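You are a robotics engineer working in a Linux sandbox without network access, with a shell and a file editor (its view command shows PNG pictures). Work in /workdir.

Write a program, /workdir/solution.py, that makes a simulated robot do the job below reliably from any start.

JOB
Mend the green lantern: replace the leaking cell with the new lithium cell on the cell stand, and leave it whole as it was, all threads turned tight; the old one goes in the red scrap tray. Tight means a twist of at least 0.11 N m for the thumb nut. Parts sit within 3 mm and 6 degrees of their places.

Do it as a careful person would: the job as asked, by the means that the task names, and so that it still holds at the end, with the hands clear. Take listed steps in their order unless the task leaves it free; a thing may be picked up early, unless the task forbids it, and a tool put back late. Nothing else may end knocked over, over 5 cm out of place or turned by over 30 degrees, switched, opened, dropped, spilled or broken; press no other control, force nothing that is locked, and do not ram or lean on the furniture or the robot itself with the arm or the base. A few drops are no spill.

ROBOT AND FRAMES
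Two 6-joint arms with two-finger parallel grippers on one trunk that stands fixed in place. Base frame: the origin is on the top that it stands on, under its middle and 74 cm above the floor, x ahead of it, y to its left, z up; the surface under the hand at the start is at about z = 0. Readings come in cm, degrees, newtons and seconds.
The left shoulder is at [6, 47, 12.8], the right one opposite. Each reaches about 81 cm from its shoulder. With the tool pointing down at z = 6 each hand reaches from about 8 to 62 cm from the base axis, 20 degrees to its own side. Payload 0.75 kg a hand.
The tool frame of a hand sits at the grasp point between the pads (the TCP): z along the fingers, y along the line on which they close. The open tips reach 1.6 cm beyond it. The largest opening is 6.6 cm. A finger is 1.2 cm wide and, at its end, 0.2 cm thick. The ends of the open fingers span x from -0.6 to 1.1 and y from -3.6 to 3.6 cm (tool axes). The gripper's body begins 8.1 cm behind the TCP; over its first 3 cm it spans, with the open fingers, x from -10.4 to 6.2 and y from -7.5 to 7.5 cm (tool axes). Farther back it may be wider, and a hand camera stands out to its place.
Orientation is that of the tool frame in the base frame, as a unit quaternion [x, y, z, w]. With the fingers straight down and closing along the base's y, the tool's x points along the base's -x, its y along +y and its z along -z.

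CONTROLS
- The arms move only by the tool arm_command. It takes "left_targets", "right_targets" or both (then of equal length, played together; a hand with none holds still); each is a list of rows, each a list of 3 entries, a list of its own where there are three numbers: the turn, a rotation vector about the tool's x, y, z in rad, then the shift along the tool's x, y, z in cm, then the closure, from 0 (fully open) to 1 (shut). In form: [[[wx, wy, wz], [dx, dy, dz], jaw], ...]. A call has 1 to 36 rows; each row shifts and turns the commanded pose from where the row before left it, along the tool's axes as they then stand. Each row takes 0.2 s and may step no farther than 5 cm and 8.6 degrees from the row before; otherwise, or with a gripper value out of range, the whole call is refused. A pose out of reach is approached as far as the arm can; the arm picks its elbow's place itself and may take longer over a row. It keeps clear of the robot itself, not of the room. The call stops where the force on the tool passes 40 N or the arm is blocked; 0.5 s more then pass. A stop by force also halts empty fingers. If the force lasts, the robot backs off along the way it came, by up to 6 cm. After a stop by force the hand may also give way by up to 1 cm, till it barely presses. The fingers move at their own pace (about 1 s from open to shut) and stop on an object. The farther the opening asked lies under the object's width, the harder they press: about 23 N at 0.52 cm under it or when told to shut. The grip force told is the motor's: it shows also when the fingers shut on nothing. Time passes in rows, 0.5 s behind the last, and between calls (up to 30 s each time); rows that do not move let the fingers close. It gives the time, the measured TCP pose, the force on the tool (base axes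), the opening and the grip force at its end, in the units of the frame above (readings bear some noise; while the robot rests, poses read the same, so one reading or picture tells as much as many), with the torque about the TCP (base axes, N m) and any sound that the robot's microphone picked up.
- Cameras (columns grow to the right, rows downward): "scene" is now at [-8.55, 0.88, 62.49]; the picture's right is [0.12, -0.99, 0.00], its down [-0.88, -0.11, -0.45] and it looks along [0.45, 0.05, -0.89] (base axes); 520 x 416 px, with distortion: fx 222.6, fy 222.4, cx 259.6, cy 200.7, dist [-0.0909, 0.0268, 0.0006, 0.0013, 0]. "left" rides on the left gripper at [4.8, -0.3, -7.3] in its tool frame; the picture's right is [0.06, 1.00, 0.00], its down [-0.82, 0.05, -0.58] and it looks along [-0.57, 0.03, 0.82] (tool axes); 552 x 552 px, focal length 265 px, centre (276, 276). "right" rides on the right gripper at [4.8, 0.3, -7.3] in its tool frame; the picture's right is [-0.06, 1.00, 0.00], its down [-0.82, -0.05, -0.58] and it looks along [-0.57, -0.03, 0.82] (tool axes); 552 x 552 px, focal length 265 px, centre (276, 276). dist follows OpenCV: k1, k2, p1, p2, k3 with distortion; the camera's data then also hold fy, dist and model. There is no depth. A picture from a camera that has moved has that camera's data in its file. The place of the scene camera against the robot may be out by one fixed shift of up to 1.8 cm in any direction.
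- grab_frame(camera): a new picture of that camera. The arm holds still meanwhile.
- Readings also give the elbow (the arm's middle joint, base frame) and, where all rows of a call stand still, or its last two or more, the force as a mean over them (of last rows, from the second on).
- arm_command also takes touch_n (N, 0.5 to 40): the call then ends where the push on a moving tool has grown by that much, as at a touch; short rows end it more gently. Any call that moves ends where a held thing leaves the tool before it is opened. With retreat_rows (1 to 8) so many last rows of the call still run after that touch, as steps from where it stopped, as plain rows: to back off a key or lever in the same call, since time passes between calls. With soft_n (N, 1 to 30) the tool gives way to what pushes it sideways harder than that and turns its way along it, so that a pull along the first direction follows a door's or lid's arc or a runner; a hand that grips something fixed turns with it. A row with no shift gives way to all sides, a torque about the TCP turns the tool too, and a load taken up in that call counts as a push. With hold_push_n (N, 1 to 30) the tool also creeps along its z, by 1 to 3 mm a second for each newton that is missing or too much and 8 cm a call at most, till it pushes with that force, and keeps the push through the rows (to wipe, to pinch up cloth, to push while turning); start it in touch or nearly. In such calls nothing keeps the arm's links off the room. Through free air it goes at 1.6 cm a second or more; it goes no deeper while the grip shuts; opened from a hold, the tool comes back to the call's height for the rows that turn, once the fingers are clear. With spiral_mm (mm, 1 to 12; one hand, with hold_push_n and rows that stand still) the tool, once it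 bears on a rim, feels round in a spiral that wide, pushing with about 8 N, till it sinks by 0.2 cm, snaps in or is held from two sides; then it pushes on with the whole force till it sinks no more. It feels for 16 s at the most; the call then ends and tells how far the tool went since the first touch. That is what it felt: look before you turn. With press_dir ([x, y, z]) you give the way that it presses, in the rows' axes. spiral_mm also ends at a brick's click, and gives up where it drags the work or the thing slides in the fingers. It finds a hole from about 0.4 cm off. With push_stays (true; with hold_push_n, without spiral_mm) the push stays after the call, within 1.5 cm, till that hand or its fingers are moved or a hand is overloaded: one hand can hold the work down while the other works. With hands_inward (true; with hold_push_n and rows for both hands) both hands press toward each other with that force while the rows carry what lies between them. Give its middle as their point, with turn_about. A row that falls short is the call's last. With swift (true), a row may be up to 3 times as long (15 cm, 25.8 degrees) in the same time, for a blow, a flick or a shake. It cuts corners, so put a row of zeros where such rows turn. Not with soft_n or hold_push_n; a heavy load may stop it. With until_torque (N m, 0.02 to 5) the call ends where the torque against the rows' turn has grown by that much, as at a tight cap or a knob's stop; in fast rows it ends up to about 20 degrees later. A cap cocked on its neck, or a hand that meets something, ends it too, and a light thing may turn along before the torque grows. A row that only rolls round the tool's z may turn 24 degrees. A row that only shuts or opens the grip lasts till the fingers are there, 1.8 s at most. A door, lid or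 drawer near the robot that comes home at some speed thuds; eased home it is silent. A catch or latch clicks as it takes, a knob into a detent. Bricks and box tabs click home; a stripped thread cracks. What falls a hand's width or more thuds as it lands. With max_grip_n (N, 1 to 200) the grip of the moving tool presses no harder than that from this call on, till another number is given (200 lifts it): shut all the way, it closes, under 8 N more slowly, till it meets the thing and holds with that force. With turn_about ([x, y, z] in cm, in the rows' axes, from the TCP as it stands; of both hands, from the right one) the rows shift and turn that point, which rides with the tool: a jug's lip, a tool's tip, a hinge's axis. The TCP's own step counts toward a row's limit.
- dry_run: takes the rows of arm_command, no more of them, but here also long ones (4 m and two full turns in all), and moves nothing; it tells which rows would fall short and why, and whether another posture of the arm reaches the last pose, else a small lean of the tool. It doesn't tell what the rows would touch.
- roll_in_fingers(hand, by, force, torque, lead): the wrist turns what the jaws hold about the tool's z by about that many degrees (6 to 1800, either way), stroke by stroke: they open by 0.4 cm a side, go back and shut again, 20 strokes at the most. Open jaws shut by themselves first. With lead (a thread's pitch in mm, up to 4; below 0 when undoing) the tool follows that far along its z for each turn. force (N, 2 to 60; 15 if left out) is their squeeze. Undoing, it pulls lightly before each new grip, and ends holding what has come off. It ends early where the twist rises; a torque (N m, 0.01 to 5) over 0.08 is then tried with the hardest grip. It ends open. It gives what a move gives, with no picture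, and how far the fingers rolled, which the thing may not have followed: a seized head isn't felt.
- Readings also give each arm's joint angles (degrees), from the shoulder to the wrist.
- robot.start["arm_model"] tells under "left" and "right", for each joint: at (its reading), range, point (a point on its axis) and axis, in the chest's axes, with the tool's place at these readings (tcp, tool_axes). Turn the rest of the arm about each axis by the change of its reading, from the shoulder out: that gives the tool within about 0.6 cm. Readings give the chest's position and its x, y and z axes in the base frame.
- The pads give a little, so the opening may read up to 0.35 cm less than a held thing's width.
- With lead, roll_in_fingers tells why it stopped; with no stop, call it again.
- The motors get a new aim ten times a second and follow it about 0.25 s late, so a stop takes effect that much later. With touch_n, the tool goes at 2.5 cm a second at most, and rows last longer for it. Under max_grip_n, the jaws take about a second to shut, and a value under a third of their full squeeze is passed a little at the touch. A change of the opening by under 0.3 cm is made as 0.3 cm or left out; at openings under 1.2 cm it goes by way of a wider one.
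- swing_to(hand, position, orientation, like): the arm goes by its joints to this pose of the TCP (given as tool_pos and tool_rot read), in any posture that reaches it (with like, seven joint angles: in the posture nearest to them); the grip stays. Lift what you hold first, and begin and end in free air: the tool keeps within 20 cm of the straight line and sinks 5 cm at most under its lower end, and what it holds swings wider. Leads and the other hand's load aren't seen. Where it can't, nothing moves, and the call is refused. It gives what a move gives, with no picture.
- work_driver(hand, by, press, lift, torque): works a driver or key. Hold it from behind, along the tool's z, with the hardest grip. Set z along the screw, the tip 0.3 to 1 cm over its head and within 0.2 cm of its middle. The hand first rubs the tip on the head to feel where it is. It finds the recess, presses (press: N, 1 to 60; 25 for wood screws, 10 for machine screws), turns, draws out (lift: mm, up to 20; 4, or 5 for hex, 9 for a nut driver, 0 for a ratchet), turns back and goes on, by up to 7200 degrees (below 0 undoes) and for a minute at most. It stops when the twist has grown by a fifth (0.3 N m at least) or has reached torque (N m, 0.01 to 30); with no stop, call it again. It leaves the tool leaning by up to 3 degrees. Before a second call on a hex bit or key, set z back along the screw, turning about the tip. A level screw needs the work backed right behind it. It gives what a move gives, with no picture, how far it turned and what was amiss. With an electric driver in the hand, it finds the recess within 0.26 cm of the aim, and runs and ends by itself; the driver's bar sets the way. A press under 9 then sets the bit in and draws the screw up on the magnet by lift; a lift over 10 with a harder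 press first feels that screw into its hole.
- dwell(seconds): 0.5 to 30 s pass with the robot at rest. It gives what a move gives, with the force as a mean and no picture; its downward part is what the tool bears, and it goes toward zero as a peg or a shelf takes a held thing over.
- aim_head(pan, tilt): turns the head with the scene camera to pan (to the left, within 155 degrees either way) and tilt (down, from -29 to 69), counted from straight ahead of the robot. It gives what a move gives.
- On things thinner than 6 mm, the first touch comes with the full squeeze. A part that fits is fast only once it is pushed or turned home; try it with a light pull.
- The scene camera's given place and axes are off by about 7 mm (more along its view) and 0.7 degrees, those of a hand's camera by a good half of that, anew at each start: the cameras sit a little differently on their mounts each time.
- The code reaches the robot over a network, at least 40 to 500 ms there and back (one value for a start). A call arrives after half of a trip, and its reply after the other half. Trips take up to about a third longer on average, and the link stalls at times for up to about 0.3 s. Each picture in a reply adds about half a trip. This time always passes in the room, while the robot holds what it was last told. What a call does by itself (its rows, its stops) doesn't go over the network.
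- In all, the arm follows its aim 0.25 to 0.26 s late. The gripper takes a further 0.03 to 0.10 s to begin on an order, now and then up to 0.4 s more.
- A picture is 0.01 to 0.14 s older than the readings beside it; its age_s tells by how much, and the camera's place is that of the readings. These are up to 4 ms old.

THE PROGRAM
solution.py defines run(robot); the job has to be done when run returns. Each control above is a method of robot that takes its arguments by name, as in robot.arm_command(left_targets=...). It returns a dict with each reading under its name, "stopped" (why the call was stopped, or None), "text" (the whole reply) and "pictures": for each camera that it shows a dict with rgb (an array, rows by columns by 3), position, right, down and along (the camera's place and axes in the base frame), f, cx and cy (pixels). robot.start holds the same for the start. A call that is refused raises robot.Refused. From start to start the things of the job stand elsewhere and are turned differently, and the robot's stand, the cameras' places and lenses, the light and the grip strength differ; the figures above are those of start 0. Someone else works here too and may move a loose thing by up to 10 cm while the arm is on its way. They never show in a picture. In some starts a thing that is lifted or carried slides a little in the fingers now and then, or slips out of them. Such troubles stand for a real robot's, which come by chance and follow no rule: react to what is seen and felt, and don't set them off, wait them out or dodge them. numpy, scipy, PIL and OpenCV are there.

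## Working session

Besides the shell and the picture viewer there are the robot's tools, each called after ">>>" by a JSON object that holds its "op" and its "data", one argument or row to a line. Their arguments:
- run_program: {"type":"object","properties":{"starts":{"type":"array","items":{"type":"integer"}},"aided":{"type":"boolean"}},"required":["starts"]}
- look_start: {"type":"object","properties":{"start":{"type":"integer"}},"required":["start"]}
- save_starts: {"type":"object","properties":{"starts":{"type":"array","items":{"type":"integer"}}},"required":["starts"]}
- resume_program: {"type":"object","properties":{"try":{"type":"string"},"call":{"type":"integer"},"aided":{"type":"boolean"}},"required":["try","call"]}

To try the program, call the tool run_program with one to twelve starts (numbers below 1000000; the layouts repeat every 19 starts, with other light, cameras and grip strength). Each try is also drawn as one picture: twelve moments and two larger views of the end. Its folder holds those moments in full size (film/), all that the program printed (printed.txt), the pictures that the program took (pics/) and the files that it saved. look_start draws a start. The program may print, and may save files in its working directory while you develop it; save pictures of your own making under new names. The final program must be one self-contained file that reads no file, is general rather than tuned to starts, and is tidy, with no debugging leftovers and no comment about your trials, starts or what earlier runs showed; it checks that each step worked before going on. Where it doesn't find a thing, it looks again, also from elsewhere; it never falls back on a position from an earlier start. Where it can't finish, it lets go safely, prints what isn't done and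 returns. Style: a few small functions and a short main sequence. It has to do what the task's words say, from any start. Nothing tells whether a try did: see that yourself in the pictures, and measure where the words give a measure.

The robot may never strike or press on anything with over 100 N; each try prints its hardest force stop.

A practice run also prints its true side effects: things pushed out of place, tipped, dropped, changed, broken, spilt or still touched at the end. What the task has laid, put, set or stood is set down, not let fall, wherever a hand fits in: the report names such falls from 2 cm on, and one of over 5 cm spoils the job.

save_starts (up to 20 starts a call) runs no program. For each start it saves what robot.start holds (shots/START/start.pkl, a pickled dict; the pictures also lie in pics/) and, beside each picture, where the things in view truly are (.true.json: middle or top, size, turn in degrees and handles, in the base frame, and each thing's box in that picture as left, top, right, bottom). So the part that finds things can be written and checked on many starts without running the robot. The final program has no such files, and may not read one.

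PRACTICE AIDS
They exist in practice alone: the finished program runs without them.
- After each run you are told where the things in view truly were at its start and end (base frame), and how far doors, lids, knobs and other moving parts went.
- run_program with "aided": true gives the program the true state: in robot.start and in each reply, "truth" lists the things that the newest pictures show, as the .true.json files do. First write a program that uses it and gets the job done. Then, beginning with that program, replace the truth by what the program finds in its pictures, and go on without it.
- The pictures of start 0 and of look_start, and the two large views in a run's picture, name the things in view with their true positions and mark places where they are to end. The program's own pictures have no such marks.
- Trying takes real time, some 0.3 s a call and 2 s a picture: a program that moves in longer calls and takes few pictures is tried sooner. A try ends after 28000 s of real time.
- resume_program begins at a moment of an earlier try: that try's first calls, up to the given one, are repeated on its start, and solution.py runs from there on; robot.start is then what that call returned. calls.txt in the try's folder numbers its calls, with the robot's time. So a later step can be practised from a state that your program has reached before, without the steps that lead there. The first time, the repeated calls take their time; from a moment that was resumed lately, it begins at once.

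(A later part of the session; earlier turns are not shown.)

```bash
cd /workdir && wc -l dev/p*.py && cat dev/mk.sh && cat dev/p5.py
```

```text
  169 dev/p1.py
  175 dev/p2.py
  264 dev/p3.py
  305 dev/p4.py
  554 dev/p5.py
   12 dev/parts.py
   19 dev/pecks.py
   13 dev/plot.py
 1511 total
#!/bin/bash
# usage: mk.sh [run step] [extra.py]; builds the development solution
cd /workdir
R=None; [ -n "$2" ] && R="('$1', $2)"
{ cat dev/p1.py dev/p2.py dev/p3.py dev/p4.py dev/p5.py; [ -n "$3" ] && cat $3; echo "RESUME = $R"; cat dev/hook.py; } > solution.py
python3 -m py_compile solution.py
[ -n "$2" ] && python3 -c "import pickle; print('resume at call', pickle.load(open('runs/$1/state$2.pkl','rb'))['calls'])"
true
# ---------------------------------------------------------------- handling

SIDES = (0, 25, -25, 50, -50, 80, -80, 120, -120, 160, -160)
SLIDES, SWINGS = (0, -0.6, -0.3, 0.3, 0.6, 0.9, 1.2), (0, 4, -4, 9, -9, 15, -15)
PECKS = [(0, 0)] * 2 + [(r * np.cos(a), r * np.sin(a)) for r in (0.16, 0.3) for a in np.radians([0, 180, 60, 240, 120, 300])]


def gripping(thing, pose, yaw, pitch=0):
    return pointing(apply(pose, [0, 0, thing.grip]), yaw, pitch) @ frame(-PAD)


def least_pitch(arm, thing, places):
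    """How far the hand has to lean outward to take a thing to some places, or None."""
    for pitch in (thing.pitch, 15, 30, 45):
        if all(arm.reaches(up(gripping(thing, frame(p), arm.bearing(p), pitch), 7)) for p in places):
            return pitch
    return None


def socket_yaws(bench, x):
    """Headings at which the rod passes between the fingers, behind a cell."""
    return heading(bench.lantern.pose) + (180 if x > 0 else 0) + np.array([0, 9, -9, 18, -18])


def choose_grasp(bench, arm, thing, pitch, yaw):
    bearing = arm.bearing(thing.place)
    if yaw is not None:
        yaws = [yaw]
    elif thing is bench.stack:
        yaws = [bearing + wrap(heading(thing.pose) - bearing, 180)]
    elif thing.lying:
        yaws = heading(thing.pose) + np.array([0, 180, 10, 190, -10, 170])
    elif thing.seat and thing.seat[0]:
        yaws = socket_yaws(bench, thing.seat[0])
    else:
        yaws = bearing + np.array(SIDES[:3] if pitch > thing.pitch or thing.seat else SIDES)
    tools = [gripping(thing, thing.pose, way, pitch) for way in yaws]
    tool = next(filter(arm.reaches, tools), None) if thing.seat else bench.roomiest(arm, thing, tools)
    if tool is None:
        raise Trouble(f'the {thing.name} is out of reach')
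    return tool


def check_hold(bench, arm, swings=(0,), fresh=False):
    """Measures how the load sits in the fingers, where it may have slid or swung; gives the picture."""
    thing, view = arm.load, arm.look()
    shape, screen = (COVER, [drum(5.4, 3.4, 9.8)]) if thing is bench.stack else (bench.outline(thing), [])
    grip, tilt, fits = frame([0, 0, thing.grip]), 0.015 if thing.round else 0.004, {}
    for sunk, swing in product(SLIDES, swings):
        guess = up(arm.pose, -sunk) @ thing.held @ grip @ frame(axes=turn('y', swing))
        fits[sunk, swing] = view.find(shifted(shape, -thing.grip), [guess], [0.08, 0.06, 0.12, tilt, 2 * tilt, 0.01],
                                      [(screen, guess @ inv(grip))] + bench.others(thing), 6, 1)
    if max(fit.quality for fit in fits.values()) < FAIR_FIT and swings != SWINGS:
        return check_hold(bench, arm, SWINGS)
    sunk, swing = max(fits, key=lambda c: fits[c].quality - (0.06 if thing.round else 0.15) * bool(c[0]) - 0.15 * bool(c[1]))
    seen, quality = inv(arm.pose) @ fits[sunk, swing].pose, fits[sunk, swing].quality
    arm.slipped |= thing.loose and quality < FAIR_FIT
    arm.require_hold()
    swung = swing or (not shape[0].glossy and lean(inv(thing.held) @ seen) > 2)
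    if (fresh or sunk or swung) and quality > GOOD_FIT - 0.1:
        thing.held = frame(seen[:3, 3], (seen if swung else thing.held)[:3, :3]) @ inv(grip)
    return view


def bring(arm, pose):
    """The tool pose that puts the load at a pose."""
    return pose @ inv(arm.load.held)


def load_height(arm):
    return (arm.pose @ arm.load.held)[2, 3]


def pick(bench, arm, thing, pitch=None, yaw=None):
    """Takes a thing and lifts it a little."""
    pitch = pitch or thing.pitch
    arm.grip(WIDEST)
    bench.locate(arm, thing)
    headroom = up(np.eye(4), max(s.z1 for s in bench.outline(thing)) - thing.grip + 2)
    arm.travel(arm.within_reach(headroom @ choose_grasp(bench, arm, thing, pitch, yaw)))
    arm.grip(thing.opening)
    was = thing.pose
    if not bench.measure(arm.look(), thing) or apart(was, thing.pose) > 1:
        raise Trouble(f'the {thing.name} has moved')
    tool = choose_grasp(bench, arm, thing, pitch, yaw)
    arm.travel(arm.within_reach(headroom @ tool))
    arm.settle(arm.within_reach(headroom @ tool), 0.15)
    arm.settle(tool, 0.12, 3.0)
    arm.grip(0)
    if abs(arm.opening - thing.width) > 0.5:
        raise Trouble(f'the fingers have missed the {thing.name}')
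    held = inv(arm.pose) @ (upright(thing.place, heading(tool)) if thing.round else thing.pose)
    thing.held = frame([0, -apply(held, [0, 0, thing.grip])[1], 0]) @ held
    arm.load, arm.load_width, thing.berth, thing.seat = thing, arm.opening, thing.seat, None
    arm.move(up(tool, 2), 2.0)
    view = check_hold(bench, arm, fresh=True)
    if thing is bench.nut and thing.berth and lifts_lantern(bench, view, arm.pose[2, 3] - tool[2, 3]):
        arm.move(tool, 2.0, free=False)
        release(bench, arm, thing.berth)
        raise Trouble(f'the {thing.name} does not come off')


def lifts_lantern(bench, view, rise):
    lantern = bench.lantern
    standing, lifted = (view.find(bench.outline(lantern), [up(lantern.pose, z)], [0.1, 0.1, 0.1, 0.002, 0.002, 0.02],
                                  bench.others(lantern), 4, 1).quality for z in (0, rise))
    return lifted > max(standing + 0.1, GOOD_FIT)


def lift_clear(bench, arm):
    """Takes the load straight up, or a cell out of its socket and away from the rod."""
    cell = isinstance(arm.load, Cell)
    arm.hoist(arm.within_reach(up(arm.pose, max(0.0, (SOCKET_TOP + 3 if cell else CLEAR_Z) - load_height(arm)))))
    if cell and apart(arm.pose, bench.lantern.pose) < 4:
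        arm.move(clear_of_rod(bench, arm, arm.pose))
    if arm.load.loose:
        check_hold(bench, arm)


def lower(arm, pose, beyond=1.0):
    """Lowers the load step by step until it bears on something; gives its height over a pose."""
    height = load_height(arm) - pose[2, 3]
    for aim in np.linspace(height, -beyond, int(2 + (height + beyond) / 0.5))[1:]:
        arm.move(up(bring(arm, pose), aim), 2.0, free=False)
        before, height = height, load_height(arm) - pose[2, 3]
        if height - aim > 0.45 and before - height < 0.15:
            break
    return height


def slide_down(arm, pose, beyond):
    if lower(arm, pose, beyond) > 0.75:
        raise Trouble(f'the {arm.load.name} sticks')


def release(bench, arm, seat=None):
    """Lets go of the load and draws the fingers up off it."""
    thing, tool = arm.load, arm.pose
    arm.move(tool, 2.0, free=False)
    bench.unload(arm, seat)
    arm.grip(thing.opening)
    arm.move(arm.within_reach(up(tool, max(s.z1 for s in bench.outline(thing)) - thing.grip + 2.5)), 4.0)


def set_down(bench, arm, place):
    """Stands the load on the table or in the tray."""
    thing = arm.load
    yaws = arm.bearing(place) + np.array(SIDES[:5]) - (0 if thing.lying else heading(inv(thing.held)))
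    tool = bench.roomiest(arm, thing, [bring(arm, upright(place, yaw)) for yaw in yaws])
    if tool is None:
        raise Trouble(f'the place for the {thing.name} is out of reach')
    pose = tool @ thing.held
    arm.travel(up(tool, 2))
    check_hold(bench, arm)
    arm.settle(up(bring(arm, pose), 1), 0.2)
    lower(arm, pose)
    release(bench, arm)
    if not bench.measure(arm.look(), thing):
        raise Trouble(f'the {thing.name} does not stand where it was put')


def peck(bench, arm, pose, entry):
    """Tries the load on an opening that it meets at some height over a pose, until it goes in."""
    depth, tall = min(1.2, entry + 0.3), arm.load.round and arm.load.top > 2
    for k, shift in enumerate(PECKS):
        check_hold(bench, arm, SWINGS if k and tall else (0,))
        aim = frame([0, 0, entry]) @ pose @ frame([*shift, 0])
        arm.settle(up(bring(arm, aim), 0.6), 0.07)
        if lower(arm, aim, depth) < -min(entry, depth) / 2:
            return
        arm.move(up(bring(arm, aim), 0.8), 3.0, free=False)
    raise Trouble(f'the {arm.load.name} does not go in')


def clear_of_rod(bench, arm, tool):
    """A tool pose over a socket, moved out to where the load can rise past the rod."""
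    outward = ((tool @ arm.load.held)[:3, 3] - bench.lantern.place) * [1, 1, 0]
    return arm.within_reach(frame(2 * outward) @ tool)


def insert(bench, arm, seat, entries):
    """Threads the load onto the rod or into a socket, past the heights over its seat at which it has to enter."""
    thing, lantern = arm.load, bench.lantern
    if thing.round:
        yaws = (socket_yaws(bench, seat[0]) if seat[0] else np.array([arm.bearing(lantern.place)])) - heading(inv(thing.held))
    else:
        yaws = heading(lantern.pose) + np.array([0, 180])
    poses = [upright(apply(lantern.pose, [seat[0], 0, seat[1]]), yaw) for yaw in yaws]
    pose = next((p for p in poses if arm.reaches(bring(arm, p))), poses[0])
    arm.travel(arm.within_reach(up(bring(arm, pose), CLEAR_Z - seat[1]) @ frame([-thing.shape[0].hx, 0, 0])))
    fit = bench.fit(check_hold(bench, arm), lantern, lantern.pose)
    if fit.quality < GOOD_FIT - 0.1 or apart(fit.pose, lantern.pose) > 0.5:
        raise Trouble('the lantern has moved')
    near, thing.berth = up(bring(arm, pose), entries[0] + 3), seat
    arm.travel(clear_of_rod(bench, arm, near))
    arm.move(near)
    arm.settle(up(bring(arm, pose), entries[0] + 1.2), 0.2)
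    for entry in entries:
        slide_down(arm, up(pose, entry + 0.8), 0.0)
        peck(bench, arm, pose, entry)
    slide_down(arm, pose, 0.6)


def seat_part(bench, thing, seat, *entries):
    """Puts a part in its seat on the lantern, unless it is there, and looks whether it is home."""
    arm = bench.arm
    if not thing.seat or thing.dropped or thing.proud > 0.3:
        bench.pinpoint(arm, [seat[0], 0, SOCKET_TOP if seat[0] else ROD_TOP])
        pick(bench, arm, thing)
        lift_clear(bench, arm)
        insert(bench, arm, seat, entries)
        release(bench, arm, seat)
    bench.locate(arm, thing)
    if thing.proud > 0.3:
        raise Trouble(f'the {thing.name} is not home')


def move_lantern(bench, goal):
    """Carries the whole lantern by its hood, just above the table."""
    arm, lantern = bench.arm, bench.lantern
    pitch = least_pitch(arm, lantern, [lantern.place, goal[:3, 3]])
    if pitch is None:
        raise Trouble('the lantern is out of reach')
    far = max(lantern.pose, goal, key=lambda pose: arm.span(pose[:3, 3]))
    pick(bench, arm, lantern, pitch, arm.bearing(far[:3, 3]) + wrap(heading(lantern.pose) - heading(far)))
    arm.move(up(bring(arm, goal), 1.5), 4.0)
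    check_hold(bench, arm)
    arm.settle(up(bring(arm, goal), 1), 0.3)
    lower(arm, goal)
    release(bench, arm)
    bench.locate(arm, lantern)


@contextmanager
def nut_in_hand(bench, way):
    """Holds the nut for one stroke, and afterwards notes how far along the thread it has come."""
    arm, nut = bench.arm, bench.nut
    tool = pointing(nut.place + [0, 0, nut.grip + PAD[2]], arm.bearing(nut.place))
    tool = arm.rolled_to(tool, -165 * way)
    arm.travel(up(tool, 0.3 if apart(arm.pose, tool) < 0.6 else 3))
    arm.settle(tool, 0.15)
    arm.grip(0)
    if abs(arm.opening - nut.width) > 0.5:
        raise Trouble('the fingers have missed the thumb nut')
    start, yaw = arm.q[5], heading(bench.lantern.pose)
    yield arm
    turned = np.degrees(arm.q[5] - start) * arm.roll_sign
    arm.grip(nut.opening)
    arm.move(up(arm.pose, 0.6), 3.0)
    arm.roll(-turned)
    if not bench.measure(arm.look(), nut):
        bench.locate(arm, nut)
    turned += wrap(heading(bench.lantern.pose) - yaw, 180)
    nut.seat = (0, nut.seat[1] - PITCH * turned / 360)


def spin_nut(bench, gap):
    """Runs the nut to a height on its thread; tells whether it ran freely."""
    for _ in range(15):
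        degrees = (nut_gap(bench) - gap) / PITCH * 360
        if abs(degrees) < 25:
            return True
        with nut_in_hand(bench, np.sign(degrees)) as arm:
            arm.roll(0, hold_push_n=7)
            arm.roll(np.clip(degrees, -330, 330), hold_push_n=7, **({'until_torque': 0.18} if degrees > 0 else {}))
            bound = arm.stopped
        if bound:
            return False
    raise Trouble('the thumb nut does not turn')


def nut_gap(bench):
    return bench.nut.seat[1] - NUT_SEAT


# ---------------------------------------------------------------- the steps

def find_things(bench):
    """find the lantern, the new cell and the tray"""
    bench.survey()
    for thing in (bench.lantern, bench.new, bench.tray):
        pose = bench.spot(bench.overview, thing)
        bench.search(thing) if pose is None else bench.note(thing, pose, sure=False)
    bench.arm = bench.nearest_arm(bench.lantern.place)
    rough = bench.lantern.place
    bench.calibrate(bench.arm, bench.lantern)
    if norm(bench.lantern.place - rough) < 4:
        bench.scene_shift += bench.lantern.place - rough
        for thing in (bench.new, bench.tray):
            thing.pose = frame(bench.lantern.place - rough) @ thing.pose
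    bench.home = bench.lantern.pose


def draw_lantern_near(bench):
    """bring the lantern within easy reach"""
    arm, lantern = bench.arm, bench.lantern
    bench.locate(arm, lantern)
    if arm.span(lantern.place) > WORK_SPAN or norm(lantern.place) < 14:
        move_lantern(bench, upright(bench.free_place(lantern, lantern.place, [(arm, WORK_SPAN - 2)]), heading(lantern.pose)))
        bench.calibrate(arm, lantern)


def shelf(bench, thing):
    arm, lantern = bench.arm, bench.lantern
    return bench.free_place(thing, lantern.place + 15 * unit(arm.pivots[0] - lantern.place), [(arm, WORK_SPAN)])


def put_aside(bench, thing, place=None):
    place = shelf(bench, thing) if place is None else place
    pick(bench, bench.arm, thing)
    lift_clear(bench, bench.arm)
    set_down(bench, bench.arm, place)


def take_off_nut(bench):
    """take off the thumb nut"""
    arm, nut = bench.arm, bench.nut
    if not nut.seat:
        return bench.locate(arm, nut)
    place = shelf(bench, nut)
    bench.locate(arm, nut)
    arm.grip(nut.opening)
    spin_nut(bench, THREAD + 0.09)
    nut.seat = (0, NUT_SEAT + THREAD)
    put_aside(bench, nut, place)


def take_off_cover(bench):
    """lift off the cover with all that stands on it"""
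    put_aside(bench, bench.stack) if bench.stack.seat else bench.locate(bench.arm, bench.stack)


def tell_cells_apart(bench):
    """find the leaking cell"""
    arm, rust = bench.arm, {}
    arm.grip(WIDEST)
    bench.locate(arm, bench.lantern)
    for side in (90, -90):
        yaw = heading(bench.lantern.pose) + side
        tool = pointing(bench.lantern.place + [0, 0, 19], yaw)
        if arm.reaches(tool):
            arm.travel(tool)
            view = arm.look()
            if bench.measure(view, bench.lantern):
                for x in (SOCKET_X, -SOCKET_X):
                    top = apply(bench.lantern.pose, [(x + a, b, CELL_SEAT + z) for _, a, b, z in ring('', 0.65, 6.47, 16)])
                    r, _, b = view.sample(view.tone, view.pixels(top)).T
                    rust[x] = np.median(r - b)
                break
    if not rust or np.ptp(list(rust.values())) < 0.15:
        raise Trouble('neither cell looks leaky')
    bench.old.seat, bench.kept.seat = (max(rust, key=rust.get), CELL_SEAT), (min(rust, key=rust.get), CELL_SEAT)
    bench.note(bench.lantern, bench.lantern.pose)


def ready(bench, arm):
    """Gets an arm to work with, the other out of its way."""
    for other in bench.arms:
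        if other is not arm:
            other.stow()
    if not arm.sightings:
        bench.calibrate(arm, min(bench.lantern, bench.tray, key=lambda thing: arm.span(thing.place)))
    return arm


def stand_up(bench, cell):
    """Lays a fallen cell in a clear place, takes it again with the hand leaning back, and stands it there."""
    bench.locate(ready(bench, bench.nearest_arm(cell.place)), cell)
    for thing, room in ((bench.nut, 8), (bench.stack, 13)):
        if apart(thing.pose, cell.pose) < room:
            put_aside(bench, thing)
    arm = ready(bench, bench.nearest_arm(cell.place))
    place = bench.free_place(cell, cell.place, [(arm, WORK_SPAN)])
    pick(bench, arm, cell)
    lift_clear(bench, arm)
    set_down(bench, arm, place)
    pick(bench, arm, cell, -25, heading(cell.pose))
    cell.lay(False)
    cell.held = cell.held @ frame([-CELL_GRIP, 0, 0.9], turn('y', 90))
    set_down(bench, arm, place)


def tray_place(bench, arm):
    """The point of the tray's floor nearest to an arm that is still well inside."""
    inside = apply(inv(bench.tray.pose), arm.pivots[0]).clip([-3, -1, 0], [3, 1, 0])
    return np.r_[apply(bench.tray.pose, inside)[:2], TRAY_FLOOR]


def scrap_old_cell(bench):
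    """put the leaking cell in the tray"""
    arm, old, tray = bench.arm, bench.old, bench.tray
    if old.lying:
        stand_up(bench, old)
    if not old.dropped and np.all(abs(apply(inv(tray.pose), old.place)[:2]) < (5, 3)):
        return
    if old.seat and least_pitch(arm, old, [tray.place]) != old.pitch:
        helper = bench.nearest_arm(tray.place)
        put_aside(bench, old, bench.free_place(old, tray.place, [(arm, 52), (helper, 62)]))
    if not old.seat:
        arm = ready(bench, bench.nearest_arm(tray.place))
    bench.locate(arm, tray)
    pick(bench, arm, old, least_pitch(arm, old, [old.place, tray_place(bench, arm)]))
    lift_clear(bench, arm)
    bench.locate(arm, tray)
    set_down(bench, arm, tray_place(bench, arm))


def fetch_new_cell(bench):
    """bring the new cell within easy reach"""
    arm, new = bench.arm, bench.new
    if least_pitch(arm, new, [new.place]) != new.pitch:
        helper = ready(bench, bench.nearest_arm(new.place))
        place = bench.free_place(new, new.place, [(arm, 50), (helper, 62)])
        pick(bench, helper, new, least_pitch(helper, new, [new.place, place]))
        set_down(bench, helper, place)


def fit_new_cell(bench):
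    """put the new cell in the lantern"""
    if bench.new.lying:
        stand_up(bench, bench.new)
    if not bench.new.seat:
        fetch_new_cell(bench)
    ready(bench, bench.arm)
    seat_part(bench, bench.new, (-bench.kept.seat[0], CELL_SEAT), SOCKET_TOP - CELL_SEAT)


def strip_cover(bench):
    """Takes the parts off a cover that has had a fall, as their holes no longer line up."""
    for part in (bench.hood, bench.globe, bench.tower, bench.disc):
        if part not in bench.things:
            bench.locate(bench.arm, bench.stack)
            bench.detach(part)
        if part.place[2] > 2:
            put_aside(bench, part)


def fit_cover(bench):
    """put the cover back with all that stands on it"""
    if bench.shaken and not bench.stack.seat:
        strip_cover(bench)
    seat_part(bench, bench.stack, (0, COVER_SEAT), 7.9, SOCKET_TOP - COVER_SEAT)


def fit_loose_parts(bench):
    """put back what has come off the cover"""
    for part, *entries in ((bench.disc, 7.6), (bench.tower, 6.6), (bench.globe, 1.0), (bench.hood, 3.2, 0.6)):
        if part in bench.things and (not part.seat or part.dropped or part.proud > 0.3):
            seat_part(bench, part, (0, COVER_SEAT + part.rest), *entries)


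def fit_nut(bench):
    """put the thumb nut on the rod"""
    seat_part(bench, bench.nut, (0, NUT_SEAT + THREAD), ROD_TOP - NUT_SEAT - THREAD)


def tighten_nut(bench):
    """turn the thumb nut tight"""
    bench.locate(bench.arm, bench.nut)
    bench.arm.grip(bench.nut.opening)
    if not spin_nut(bench, 0.01) and nut_gap(bench) > 0.1:
        raise Trouble('the thumb nut binds')
    for _ in range(2):
        with nut_in_hand(bench, 1) as arm:
            twists = []
            while len(twists) < 60 and min(twists[-2:], default=0) < 0.22:
                arm.roll(5, hold_push_n=10)
                twists.append(arm.torque[2])
        if min(twists[-2:]) >= 0.22:
            return
    raise Trouble('the thumb nut does not get tight')


def put_lantern_back(bench):
    """stand the lantern where it was"""
    lantern = bench.lantern
    if apart(lantern.pose, bench.home) > 2.5 or abs(wrap(heading(lantern.pose) - heading(bench.home))) > 15:
        move_lantern(bench, bench.home)


STEPS = [find_things, draw_lantern_near, take_off_nut, take_off_cover, tell_cells_apart, scrap_old_cell,
         fit_new_cell, fit_cover, fit_loose_parts, fit_nut, tighten_nut, put_lantern_back]


def lay_aside(bench, arm):
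    lift_clear(bench, arm)
    set_down(bench, arm, bench.free_place(arm.load, arm.pose[:3, 3], [(arm, WORK_SPAN)]))


def draw_back(arm):
    arm.grip(max(arm.opening, arm.load_width) + 1.5)
    arm.move(arm.within_reach(up(arm.pose, max(0.0, arm.clear_height - arm.pose[2, 3]))), 4.0)


def account_for(bench, arm):
    """Finds out where a load that has slipped has gone. Of the stack, the hood or the globe stays in the fingers."""
    thing, at, hood = arm.load, arm.pose @ arm.load.held, bench.hood
    over_seat = thing.berth and apart(at, bench.lantern.pose @ frame([thing.berth[0], 0, 0])) < 1
    bench.unload(arm, thing.berth if over_seat else None)
    if thing.loose and hood not in bench.things and arm.opening > arm.load_width - 0.25:
        bench.detach(hood)
        arm.load, arm.load_width, hood.held = hood, arm.opening, thing.held @ frame([0, 0, thing.grip + 0.4])
        lay_aside(bench, arm)
    elif thing.loose and arm.opening > 4:
        arm.move(up(arm.pose, -1.5), 2.0, free=False)
    draw_back(arm)
    cell = isinstance(thing, Cell)
    if over_seat or cell:
        arm.travel(arm.within_reach(pointing([*at[:2, 3], arm.clear_height], arm.bearing(at[:3, 3]))))
    if over_seat and not (bench.measure(arm.look(), thing) or bench.measure(arm.look(), thing)):
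        thing.seat = None
        bench.note(thing, upright(at[:3, 3] * [1, 1, 0]))
    if cell and not thing.seat and not bench.measure(arm.look(), thing):
        thing.lay(True)
    bench.shaken |= thing.loose and not thing.seat


def free_hands(bench):
    """Stands down what the hands hold, and takes them up."""
    for arm in bench.arms:
        if arm.load:
            with suppress(Trouble):
                check_hold(bench, arm)
            account_for(bench, arm) if arm.slipped else lay_aside(bench, arm)
        draw_back(arm)


def clear_hands(bench):
    """take the hands away"""
    free_hands(bench)
    for arm in bench.arms:
        arm.stow()


def attempt(bench, step, tries=5):
    for k in range(tries):
        try:
            if k:
                free_hands(bench)
            step(bench)
            return True
        except (Trouble, bench.robot.Refused) as trouble:
            print(f'Trying to {step.__doc__}: {trouble}.')
    return False


def run(robot):
    bench, steps = Bench(robot), list(STEPS)
    while steps and attempt(bench, steps[0]):
        steps.pop(0)
    if not attempt(bench, clear_hands):
        steps.append(clear_hands)
    print('Not done: ' + '; '.join(step.__doc__ for step in steps) + '.' if steps else 'The lantern is mended.')
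```

```bash
cd /workdir && cat dev/p4.py
```

```text
# ---------------------------------------------------------------- things on the table

def ring(colour, radius, z, n=8):
    return [(colour, radius * np.cos(a), radius * np.sin(a), z) for a in np.arange(n) * 2 * np.pi / n]


def pairs(colour, toward, beside, z):
    return [(colour, toward, beside, z), (colour, toward, -beside, z)]


def bar(colour, first, last):
    """Marks of a stretch of a lying cell."""
    inside = [(colour, a, 0, 1) for a in np.linspace(first + 0.5, last - 0.5, 8)]
    beside = sum((pairs('plain', a, 1.8, 1) for a in np.linspace(first + 0.5, last - 0.5, 3)), [])
    return inside + beside + [('plain', first - 1, 0, 1), ('plain', 0.2, 0, 1)]


# Colour marks: (colour, cm toward the camera, cm to the side, height).
STACK_MARKS = (pairs('green', 1.5, 1.6, 9.8) + pairs('green', 0, 2.2, 9.8) + pairs('dark', 2.8, 1.5, 0.4)
               + pairs('other', 0, 4.5, 9.8) + [('green', 2.2, 0, 9.8), ('other', -4.5, 0, 9.8)])
LANTERN_MARKS = [(c, a, b, z + COVER_SEAT) for c, a, b, z in STACK_MARKS] + pairs('green', 2.8, 0.8, 0.4)
BASE_MARKS = pairs('green', 2.6, 1.2, 0.5) + pairs('green', 2.6, 1.2, 3) + ring('green', 2.7, 4.2) + ring('other', 6.5, 2, 6)
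COVER_MARKS = sum((pairs('dark', 2.8, 1.2, z) for z in (0.4, 1.6, 2.8)), ring('other', 7, 2, 4))
HOOD_MARKS = ring('green', 2.2, 2) + ring('table', 5, 1, 6)
DISC_MARKS = ring('grey', 1.6, 1) + ring('table', 4, 1, 6)
GLOBE_MARKS = ring('grey', 1.5, 2.5) + ring('table', 5.5, 2.5, 6)
TOWER_MARKS = ring('grey', 0.75, 3.3, 6) + pairs('table', 0, 2, 3.3) + pairs('table', -1.7, 1, 3.3)
NUT_MARKS = ring('dark', 0.9, 1.6, 6) + pairs('dark', 1.2, 0.5, 0.6) + ring('other', 2.8, 0.8, 6)
NEW_MARKS = sum((pairs('blue', 0.9, 0.3, z) for z in (0.6, 1.7, 2.8, 3.9)), pairs('other', 0, 1.8, 1.5) + pairs('other', 0, 1.8, 4))
OLD_MARKS = ring('brown', 0.65, 6.47, 6) + pairs('table', 0, 1.8, 6.4)
TRAY_MARKS = ring('red', 2, 1) + ring('red', 4.5, 1.5) + ring('red', 6.5, 2, 16)

PAD = np.array([0.25, 0, 0.9])      # the middle of the grip in the tool frame
HAND = np.array([[(-10.4, -7.5, -24), (6.2, 7.5, -8.1)], [(3, -2.5, -9), (6.5, 2.5, -6)],
                 [(-3, -7, -8.1), (3, 7, -2)], [(-1.5, -4, -2), (1.6, 4, 1.6)]])
POLE = [drum(7, 0, 45)]
GOOD_FIT, FAIR_FIT, SURE_FIT, WORK_SPAN = 0.5, 0.6, 0.75, 47.5
END_FOR_END = upright([2 * LYING_CELL[0].x, 0, 0], 180)


class Thing:
    """A thing that stands on the table, has a seat (x, z) on the lantern, or is held."""

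    pitch, lying = 0, False

    def __init__(self, name, shape, marks, width=0.0, grip=0.0, seat=None, rest=0.0, loose=False):
        self.name, self.shape, self.marks = name, shape, marks
        self.width, self.grip, self.seat = width, grip, seat
        self.opening, self.rest, self.loose = width + 1.5, rest, loose
        self.pose = self.held = self.last_seen = None
        self.misses = []        # where it has been looked for in vain since
        self.berth = seat       # the seat that it may fall into, should it slip from the fingers
        self.dropped = False    # whether it has slipped since it was last set down
        self.proud = 0.0        # how much higher than its place it was last seen

    @property
    def place(self):
        return self.pose[:3, 3]

    @property
    def top(self):
        return max(s.z1 for s in self.shape)

    @property
    def round(self):
        return self.shape[0].hx == self.shape[0].hy


class Cell(Thing):
    """A cell, which may also lie on its side."""

    pitch = 7       # the lean that keeps the gripper's body off the rod

    def __init__(self, name, shape, marks, lying_marks, seat=None):
        super().__init__(name, shape, marks, 1.8, CELL_GRIP, seat)
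        self.forms = {False: (shape, marks, CELL_GRIP), True: (LYING_CELL, lying_marks, 1.15)}

    def lay(self, lying):
        self.lying = lying
        self.shape, self.marks, self.grip = self.forms[lying]


class Bench:
    """What is known of the table, and the ways of looking at it."""

    def __init__(self, robot):
        self.robot = robot
        self.arms = [Arm(robot, 'left'), Arm(robot, 'right')]
        self.lantern = Thing('lantern', BASE, LANTERN_MARKS, 5.8, 13.3)
        self.nut = Thing('thumb nut', NUT, NUT_MARKS, 3.0, 1.35, (0, NUT_SEAT))
        self.stack = Thing('cover', STACK, STACK_MARKS, 5.6, 2.6, (0, COVER_SEAT), loose=True)
        self.hood = Thing('hood', HOOD, HOOD_MARKS, 5.8, 1.3, rest=HOOD_REST)
        self.globe = Thing('globe', GLOBE, GLOBE_MARKS, 5.4, 4.0, rest=GLOBE_REST)
        self.tower = Thing('diode tower', TOWER, TOWER_MARKS, 2.2, 2.6, rest=TOWER_REST)
        self.disc = Thing('reflector disc', DISC, DISC_MARKS, 4.5, 0.85, rest=DISC_REST)
        self.old = Cell('leaking cell', OLD_CELL, OLD_MARKS, bar('tan', -5.7, -2.5), (SOCKET_X, CELL_SEAT))
        self.kept = Thing('sound cell', NEW_CELL, NEW_MARKS, seat=(-SOCKET_X, CELL_SEAT))
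        self.new = Cell('new cell', NEW_CELL, NEW_MARKS, bar('blue', -5.7, -0.9))
        self.tray = Thing('tray', TRAY, TRAY_MARKS)
        self.things = [self.lantern, self.nut, self.stack, self.old, self.kept, self.new, self.tray]
        self.arm = self.home = self.overview = None
        self.scene_shift, self.shaken = np.zeros(3), False

    def parts(self, thing):
        return [thing] + [t for t in self.things if t.seat and thing is self.lantern]

    def outline(self, thing):
        """A thing's shape, with all that sits on it."""
        return thing.shape + [s for t in self.parts(thing)[1:] for s in shifted(t.shape, t.seat[1], t.seat[0])]

    def others(self, thing):
        for arm in self.arms:
            if arm.load:
                self.note(arm.load, arm.pose @ arm.load.held)
        return [(t.shape, t.pose) for t in self.things if t.pose is not None and t not in self.parts(thing)]

    def note(self, thing, pose, sure=True):
        thing.pose = pose
        if sure:
            thing.last_seen, thing.misses = thing.place, []
        for part in self.parts(thing)[1:]:
            part.pose = pose @ frame([part.seat[0], 0, part.seat[1]])

    def unload(self, arm, seat):
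        """Notes that an arm's load now has a seat, or else stands below the hand."""
        thing, at = arm.load, arm.pose @ arm.load.held
        arm.load, arm.slipped, thing.seat, thing.dropped = None, False, seat, arm.slipped
        self.note(thing, upright(at[:3, 3] * [1, 1, 0], heading(at)))
        self.note(self.lantern, self.lantern.pose)

    def detach(self, part):
        """From now on a part that has ridden on the cover is a thing of its own."""
        if part not in self.things:
            self.things.append(part)
            self.stack.shape = [s for s in self.stack.shape if s not in shifted(part.shape, part.rest)]
            self.stack.marks = COVER_MARKS
            self.note(part, up(self.stack.pose, part.rest))

    def nearest_arm(self, place):
        return min(self.arms, key=lambda arm: arm.span(place))

    def survey(self, pan=0):
        """Takes a picture of the whole table, with the hands out of the way."""
        for arm in self.arms:
            arm.stow()
        self.robot.aim_head(pan=pan, tilt=56)
        picture = self.robot.grab_frame(camera='scene')['pictures']['scene']
        axes = np.transpose([picture['right'], picture['down'], picture['along']])
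        self.overview = View(picture, frame(picture['position'] + self.scene_shift, axes))

    def marks(self, thing):
        return BASE_MARKS if thing is self.lantern and not self.stack.seat else thing.marks

    def spot(self, view, thing):
        """A rough pose from the thing's colours, or None."""
        doubt = 1.0 * (distances(0) < 10) + sum(arm.span(TABLE) < 14 for arm in self.arms)
        taken = [t.place for t in self.things if t.last_seen is not None and not t.seat and t not in (thing, self.tray)]
        doubt += 0.25 * np.any([distances(place) < 3 for place in thing.misses + taken], axis=0)
        if thing.last_seen is not None:
            doubt += 0.02 * (distances(thing.last_seen) - 11).clip(0)
        best = max((view.spot(self.marks(thing), doubt, yaw) for yaw in (range(0, 360, 15) if thing.lying else [None])),
                   key=lambda spot: spot.merit)
        yaw = best.yaw if thing.lying else 0 if thing.pose is None else heading(thing.pose)
        return upright(best.place, yaw) if best.share > 0.7 else None

    def search(self, thing):
        """Looks for a thing all over the table."""
        if thing.pose is not None:
            thing.misses.append(thing.place)
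        for pan in (0, 20, -20):
            self.survey(pan)
            pose = self.spot(self.overview, thing)
            if pose is not None:
                return self.note(thing, pose, sure=False)
        raise Trouble(f'the {thing.name} is nowhere to be seen')

    def fit(self, view, thing, guess, tilt=0.005, wide=False):
        yaws = range(-80, 100, 20) if wide and not thing.round else [0]
        rough = 0.15 + 20 * tilt if wide else 0.15
        sigma = [1.5 if wide else 0.4] * 2 + [rough, tilt, tilt, 0.01 if thing.round else 0.15]
        return view.find(self.outline(thing), [guess @ upright([0, 0, 0], yaw) for yaw in yaws], sigma,
                         self.others(thing), 50 if wide else 14)

    def confirm(self, view, thing, fit):
        """A fit, which counts for nothing unless the thing's colours show there; a lying cell's tell its top."""
        if thing.lying:
            shares = [(view.share(thing.marks, p[:3, 3], heading(p)), p) for p in (fit.pose, fit.pose @ END_FOR_END)]
            share, pose = max(shares, key=lambda pair: pair[0])
            return fit._replace(pose=pose, quality=fit.quality * (share > 0.75))
        return fit._replace(quality=fit.quality * (view.share(self.marks(thing), fit.pose[:3, 3]) > 0.45))

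    def recognise(self, view, thing, tilt=0.005):
        """The fit of a thing where it was, or else wherever its colours show it."""
        best = self.fit(view, thing, thing.pose, tilt)
        if thing.dropped:
            best = self.confirm(view, thing, best)
        for guess, enough, loose in ((thing.pose, SURE_FIT, 0), (thing.pose, FAIR_FIT, 0.02), (None, FAIR_FIT, 0)):
            if best.quality < enough and (guess is not None or (guess := self.spot(view, thing)) is not None):
                fit = self.confirm(view, thing, self.fit(view, thing, guess, max(tilt, loose), True))
                best = max(best, fit, key=lambda fit: fit.quality)
        return best

    def measure(self, view, thing):
        """Notes the pose of a standing thing; tells whether the picture shows it."""
        if thing.seat and not self.measure(view, self.lantern):
            return False
        fit = self.fit(view, thing, thing.pose) if thing.seat else self.recognise(view, thing)
        if fit.quality > GOOD_FIT:
            x, y, z = apply(fit.pose, [0, 0, thing.grip])
            self.note(thing, upright([x, y, thing.place[2] if thing.seat or z > thing.grip + 2 else 0], heading(fit.pose)))
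            thing.proud = z - thing.grip - thing.place[2]
        return fit.quality > GOOD_FIT

    def locate(self, arm, thing, yaw=None):
        """Goes over a thing and measures it; if it is not there, looks from elsewhere."""
        for tries in range(7):
            was = thing.pose
            way = arm.bearing(thing.place) + [0, 40, -40][tries % 3] if yaw is None or tries else yaw
            pitch = np.clip(2 * (arm.span(thing.place) - 52), 0, 25)
            arm.travel(arm.within_reach(pointing([*thing.place[:2], arm.clear_height], way, pitch)))
            if self.measure(arm.look(), thing):
                if apart(was, thing.pose) < 3:
                    return
            elif tries % 3 == 1:
                self.search(self.lantern if thing.seat else thing)
        raise Trouble(f'the {thing.name} cannot be made out')

    def calibrate(self, arm, thing):
        """Learns the errors of an arm's readings from several views of a standing thing."""
        for other in self.arms:
            other.stow()
        if arm.mount_doubt is None:
            arm.align_camera()
        good = 0
        for side, pitch, back, z in 2 * [(0, 0, 5, 24), (-70, 0, 5, 23), (-70, 25, 6, 20), (-20, -12, 1, 21),
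                                         (0, 28, 10, 20), (20, 0, 2, 20), (70, 25, 6, 20), (70, -5, 4, 23)]:
            yaw = arm.bearing(thing.place) + side
            tool = arm.within_reach(pointing(thing.place * [1, 1, 0] + turn('z', yaw) @ [-back, 0, z], yaw, pitch))
            arm.travel(tool)
            fit = self.recognise(arm.look(), thing, 0.06 if len(arm.sightings) < 5 else 0.02)
            if fit.quality < GOOD_FIT:
                continue
            if not good or (good > 3 and apart(fit.pose, thing.pose) > 1):
                arm.landmarks.append([*fit.pose[:2, 3], heading(fit.pose)])
            self.note(thing, arm.learn(fit))
            good += 1
            if good == 8:
                return
        self.search(thing)
        raise Trouble(f'the {arm.side} hand does not see the {thing.name} well')

    def pinpoint(self, arm, point):
        """Measures the lantern from three sides, to place one of its points exactly."""
        self.locate(arm, self.lantern)
        above, weights, places, yaws = apply(self.lantern.pose, point), [], [], []
        for side in (-100, 0, 100):
            arm.travel(pointing([*above[:2], 19], arm.bearing(above) + side))
            view = arm.look()
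            fit = self.fit(view, self.lantern, self.lantern.pose)
            places.append(apply(fit.pose, point))
            if fit.quality < GOOD_FIT or norm(places[-1] - above) > 0.6:
                raise Trouble('the lantern has moved')
            ray = unit(places[-1] - view.pose[:3, 3])
            weights.append(np.eye(3) - 0.9 * np.outer(ray, ray))
            yaws.append(wrap(heading(fit.pose) - heading(self.lantern.pose)))
        place = np.linalg.solve(sum(weights), sum(w @ p for w, p in zip(weights, places)))
        self.note(self.lantern, upright([*place[:2], point[2]], heading(self.lantern.pose) + np.mean(yaws)) @ frame(-np.array(point)))

    def clutter(self, ignore=None):
        """For each point of the table, how far the nearest thing is."""
        view = self.overview
        free = view.sample(view.colours['table'], view.pixels(TABLE))
        if ignore:
            eye = view.pose[:3, 3] - ignore.place
            free |= hidden(TABLE.reshape(-1, 3) - ignore.place, eye, [drum(13, -1, 7), drum(9, 7, 17)], 0).reshape(free.shape)
        free = cv2.medianBlur(free.astype(np.uint8), 3)
        return GRID * cv2.distanceTransform(np.pad(free, 1), cv2.DIST_L2, 5)[1:-1, 1:-1]

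    def free_place(self, thing, near, spans):
        """A clear place for a thing, close to a point and within some arms' spans."""
        self.survey()
        radius = 11 if thing.lying else thing.shape[0].hx + 3.5
        margins = [self.clutter(thing if thing is self.lantern else None) - radius,
                   distances(0) - 16, 42 - TABLE[..., 0]]
        for arm, span in spans:
            margins += [span - arm.span(TABLE), arm.span(TABLE) - 26]
        for other in self.things:
            if other is not thing and other.pose is not None and not other.seat:
                gap = 14 if other.top > 8 or other.lying else radius + other.shape[0].hy
                margins.append(distances(other.place) - gap)
        score = np.min(margins, axis=0).clip(None, 0) - 0.03 * distances(near)
        return TABLE.reshape(-1, 3)[score.argmax()]

    def roomiest(self, arm, thing, tools):
        """The first of some tool poses that is in reach and leaves room round the hand, or None."""
        points = np.vstack([apply(pose, np.c_[p, np.full(len(p), z)]) for shape, pose in self.others(thing) + [(POLE, np.eye(4))]
                            for s in shape for p in [rim(s, 1.0)[0]] for z in np.arange(s.z1, s.z0 - 0.01, -2)])

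        def room(tool):
            p = apply(inv(tool), points)[:, None]
            return min(1.5, np.maximum(HAND[:, 0] - p, p - HAND[:, 1]).max(2).min())

        return max((T for T in tools if arm.reaches(T) and arm.reaches(up(T, 4))), key=room, default=None)
```

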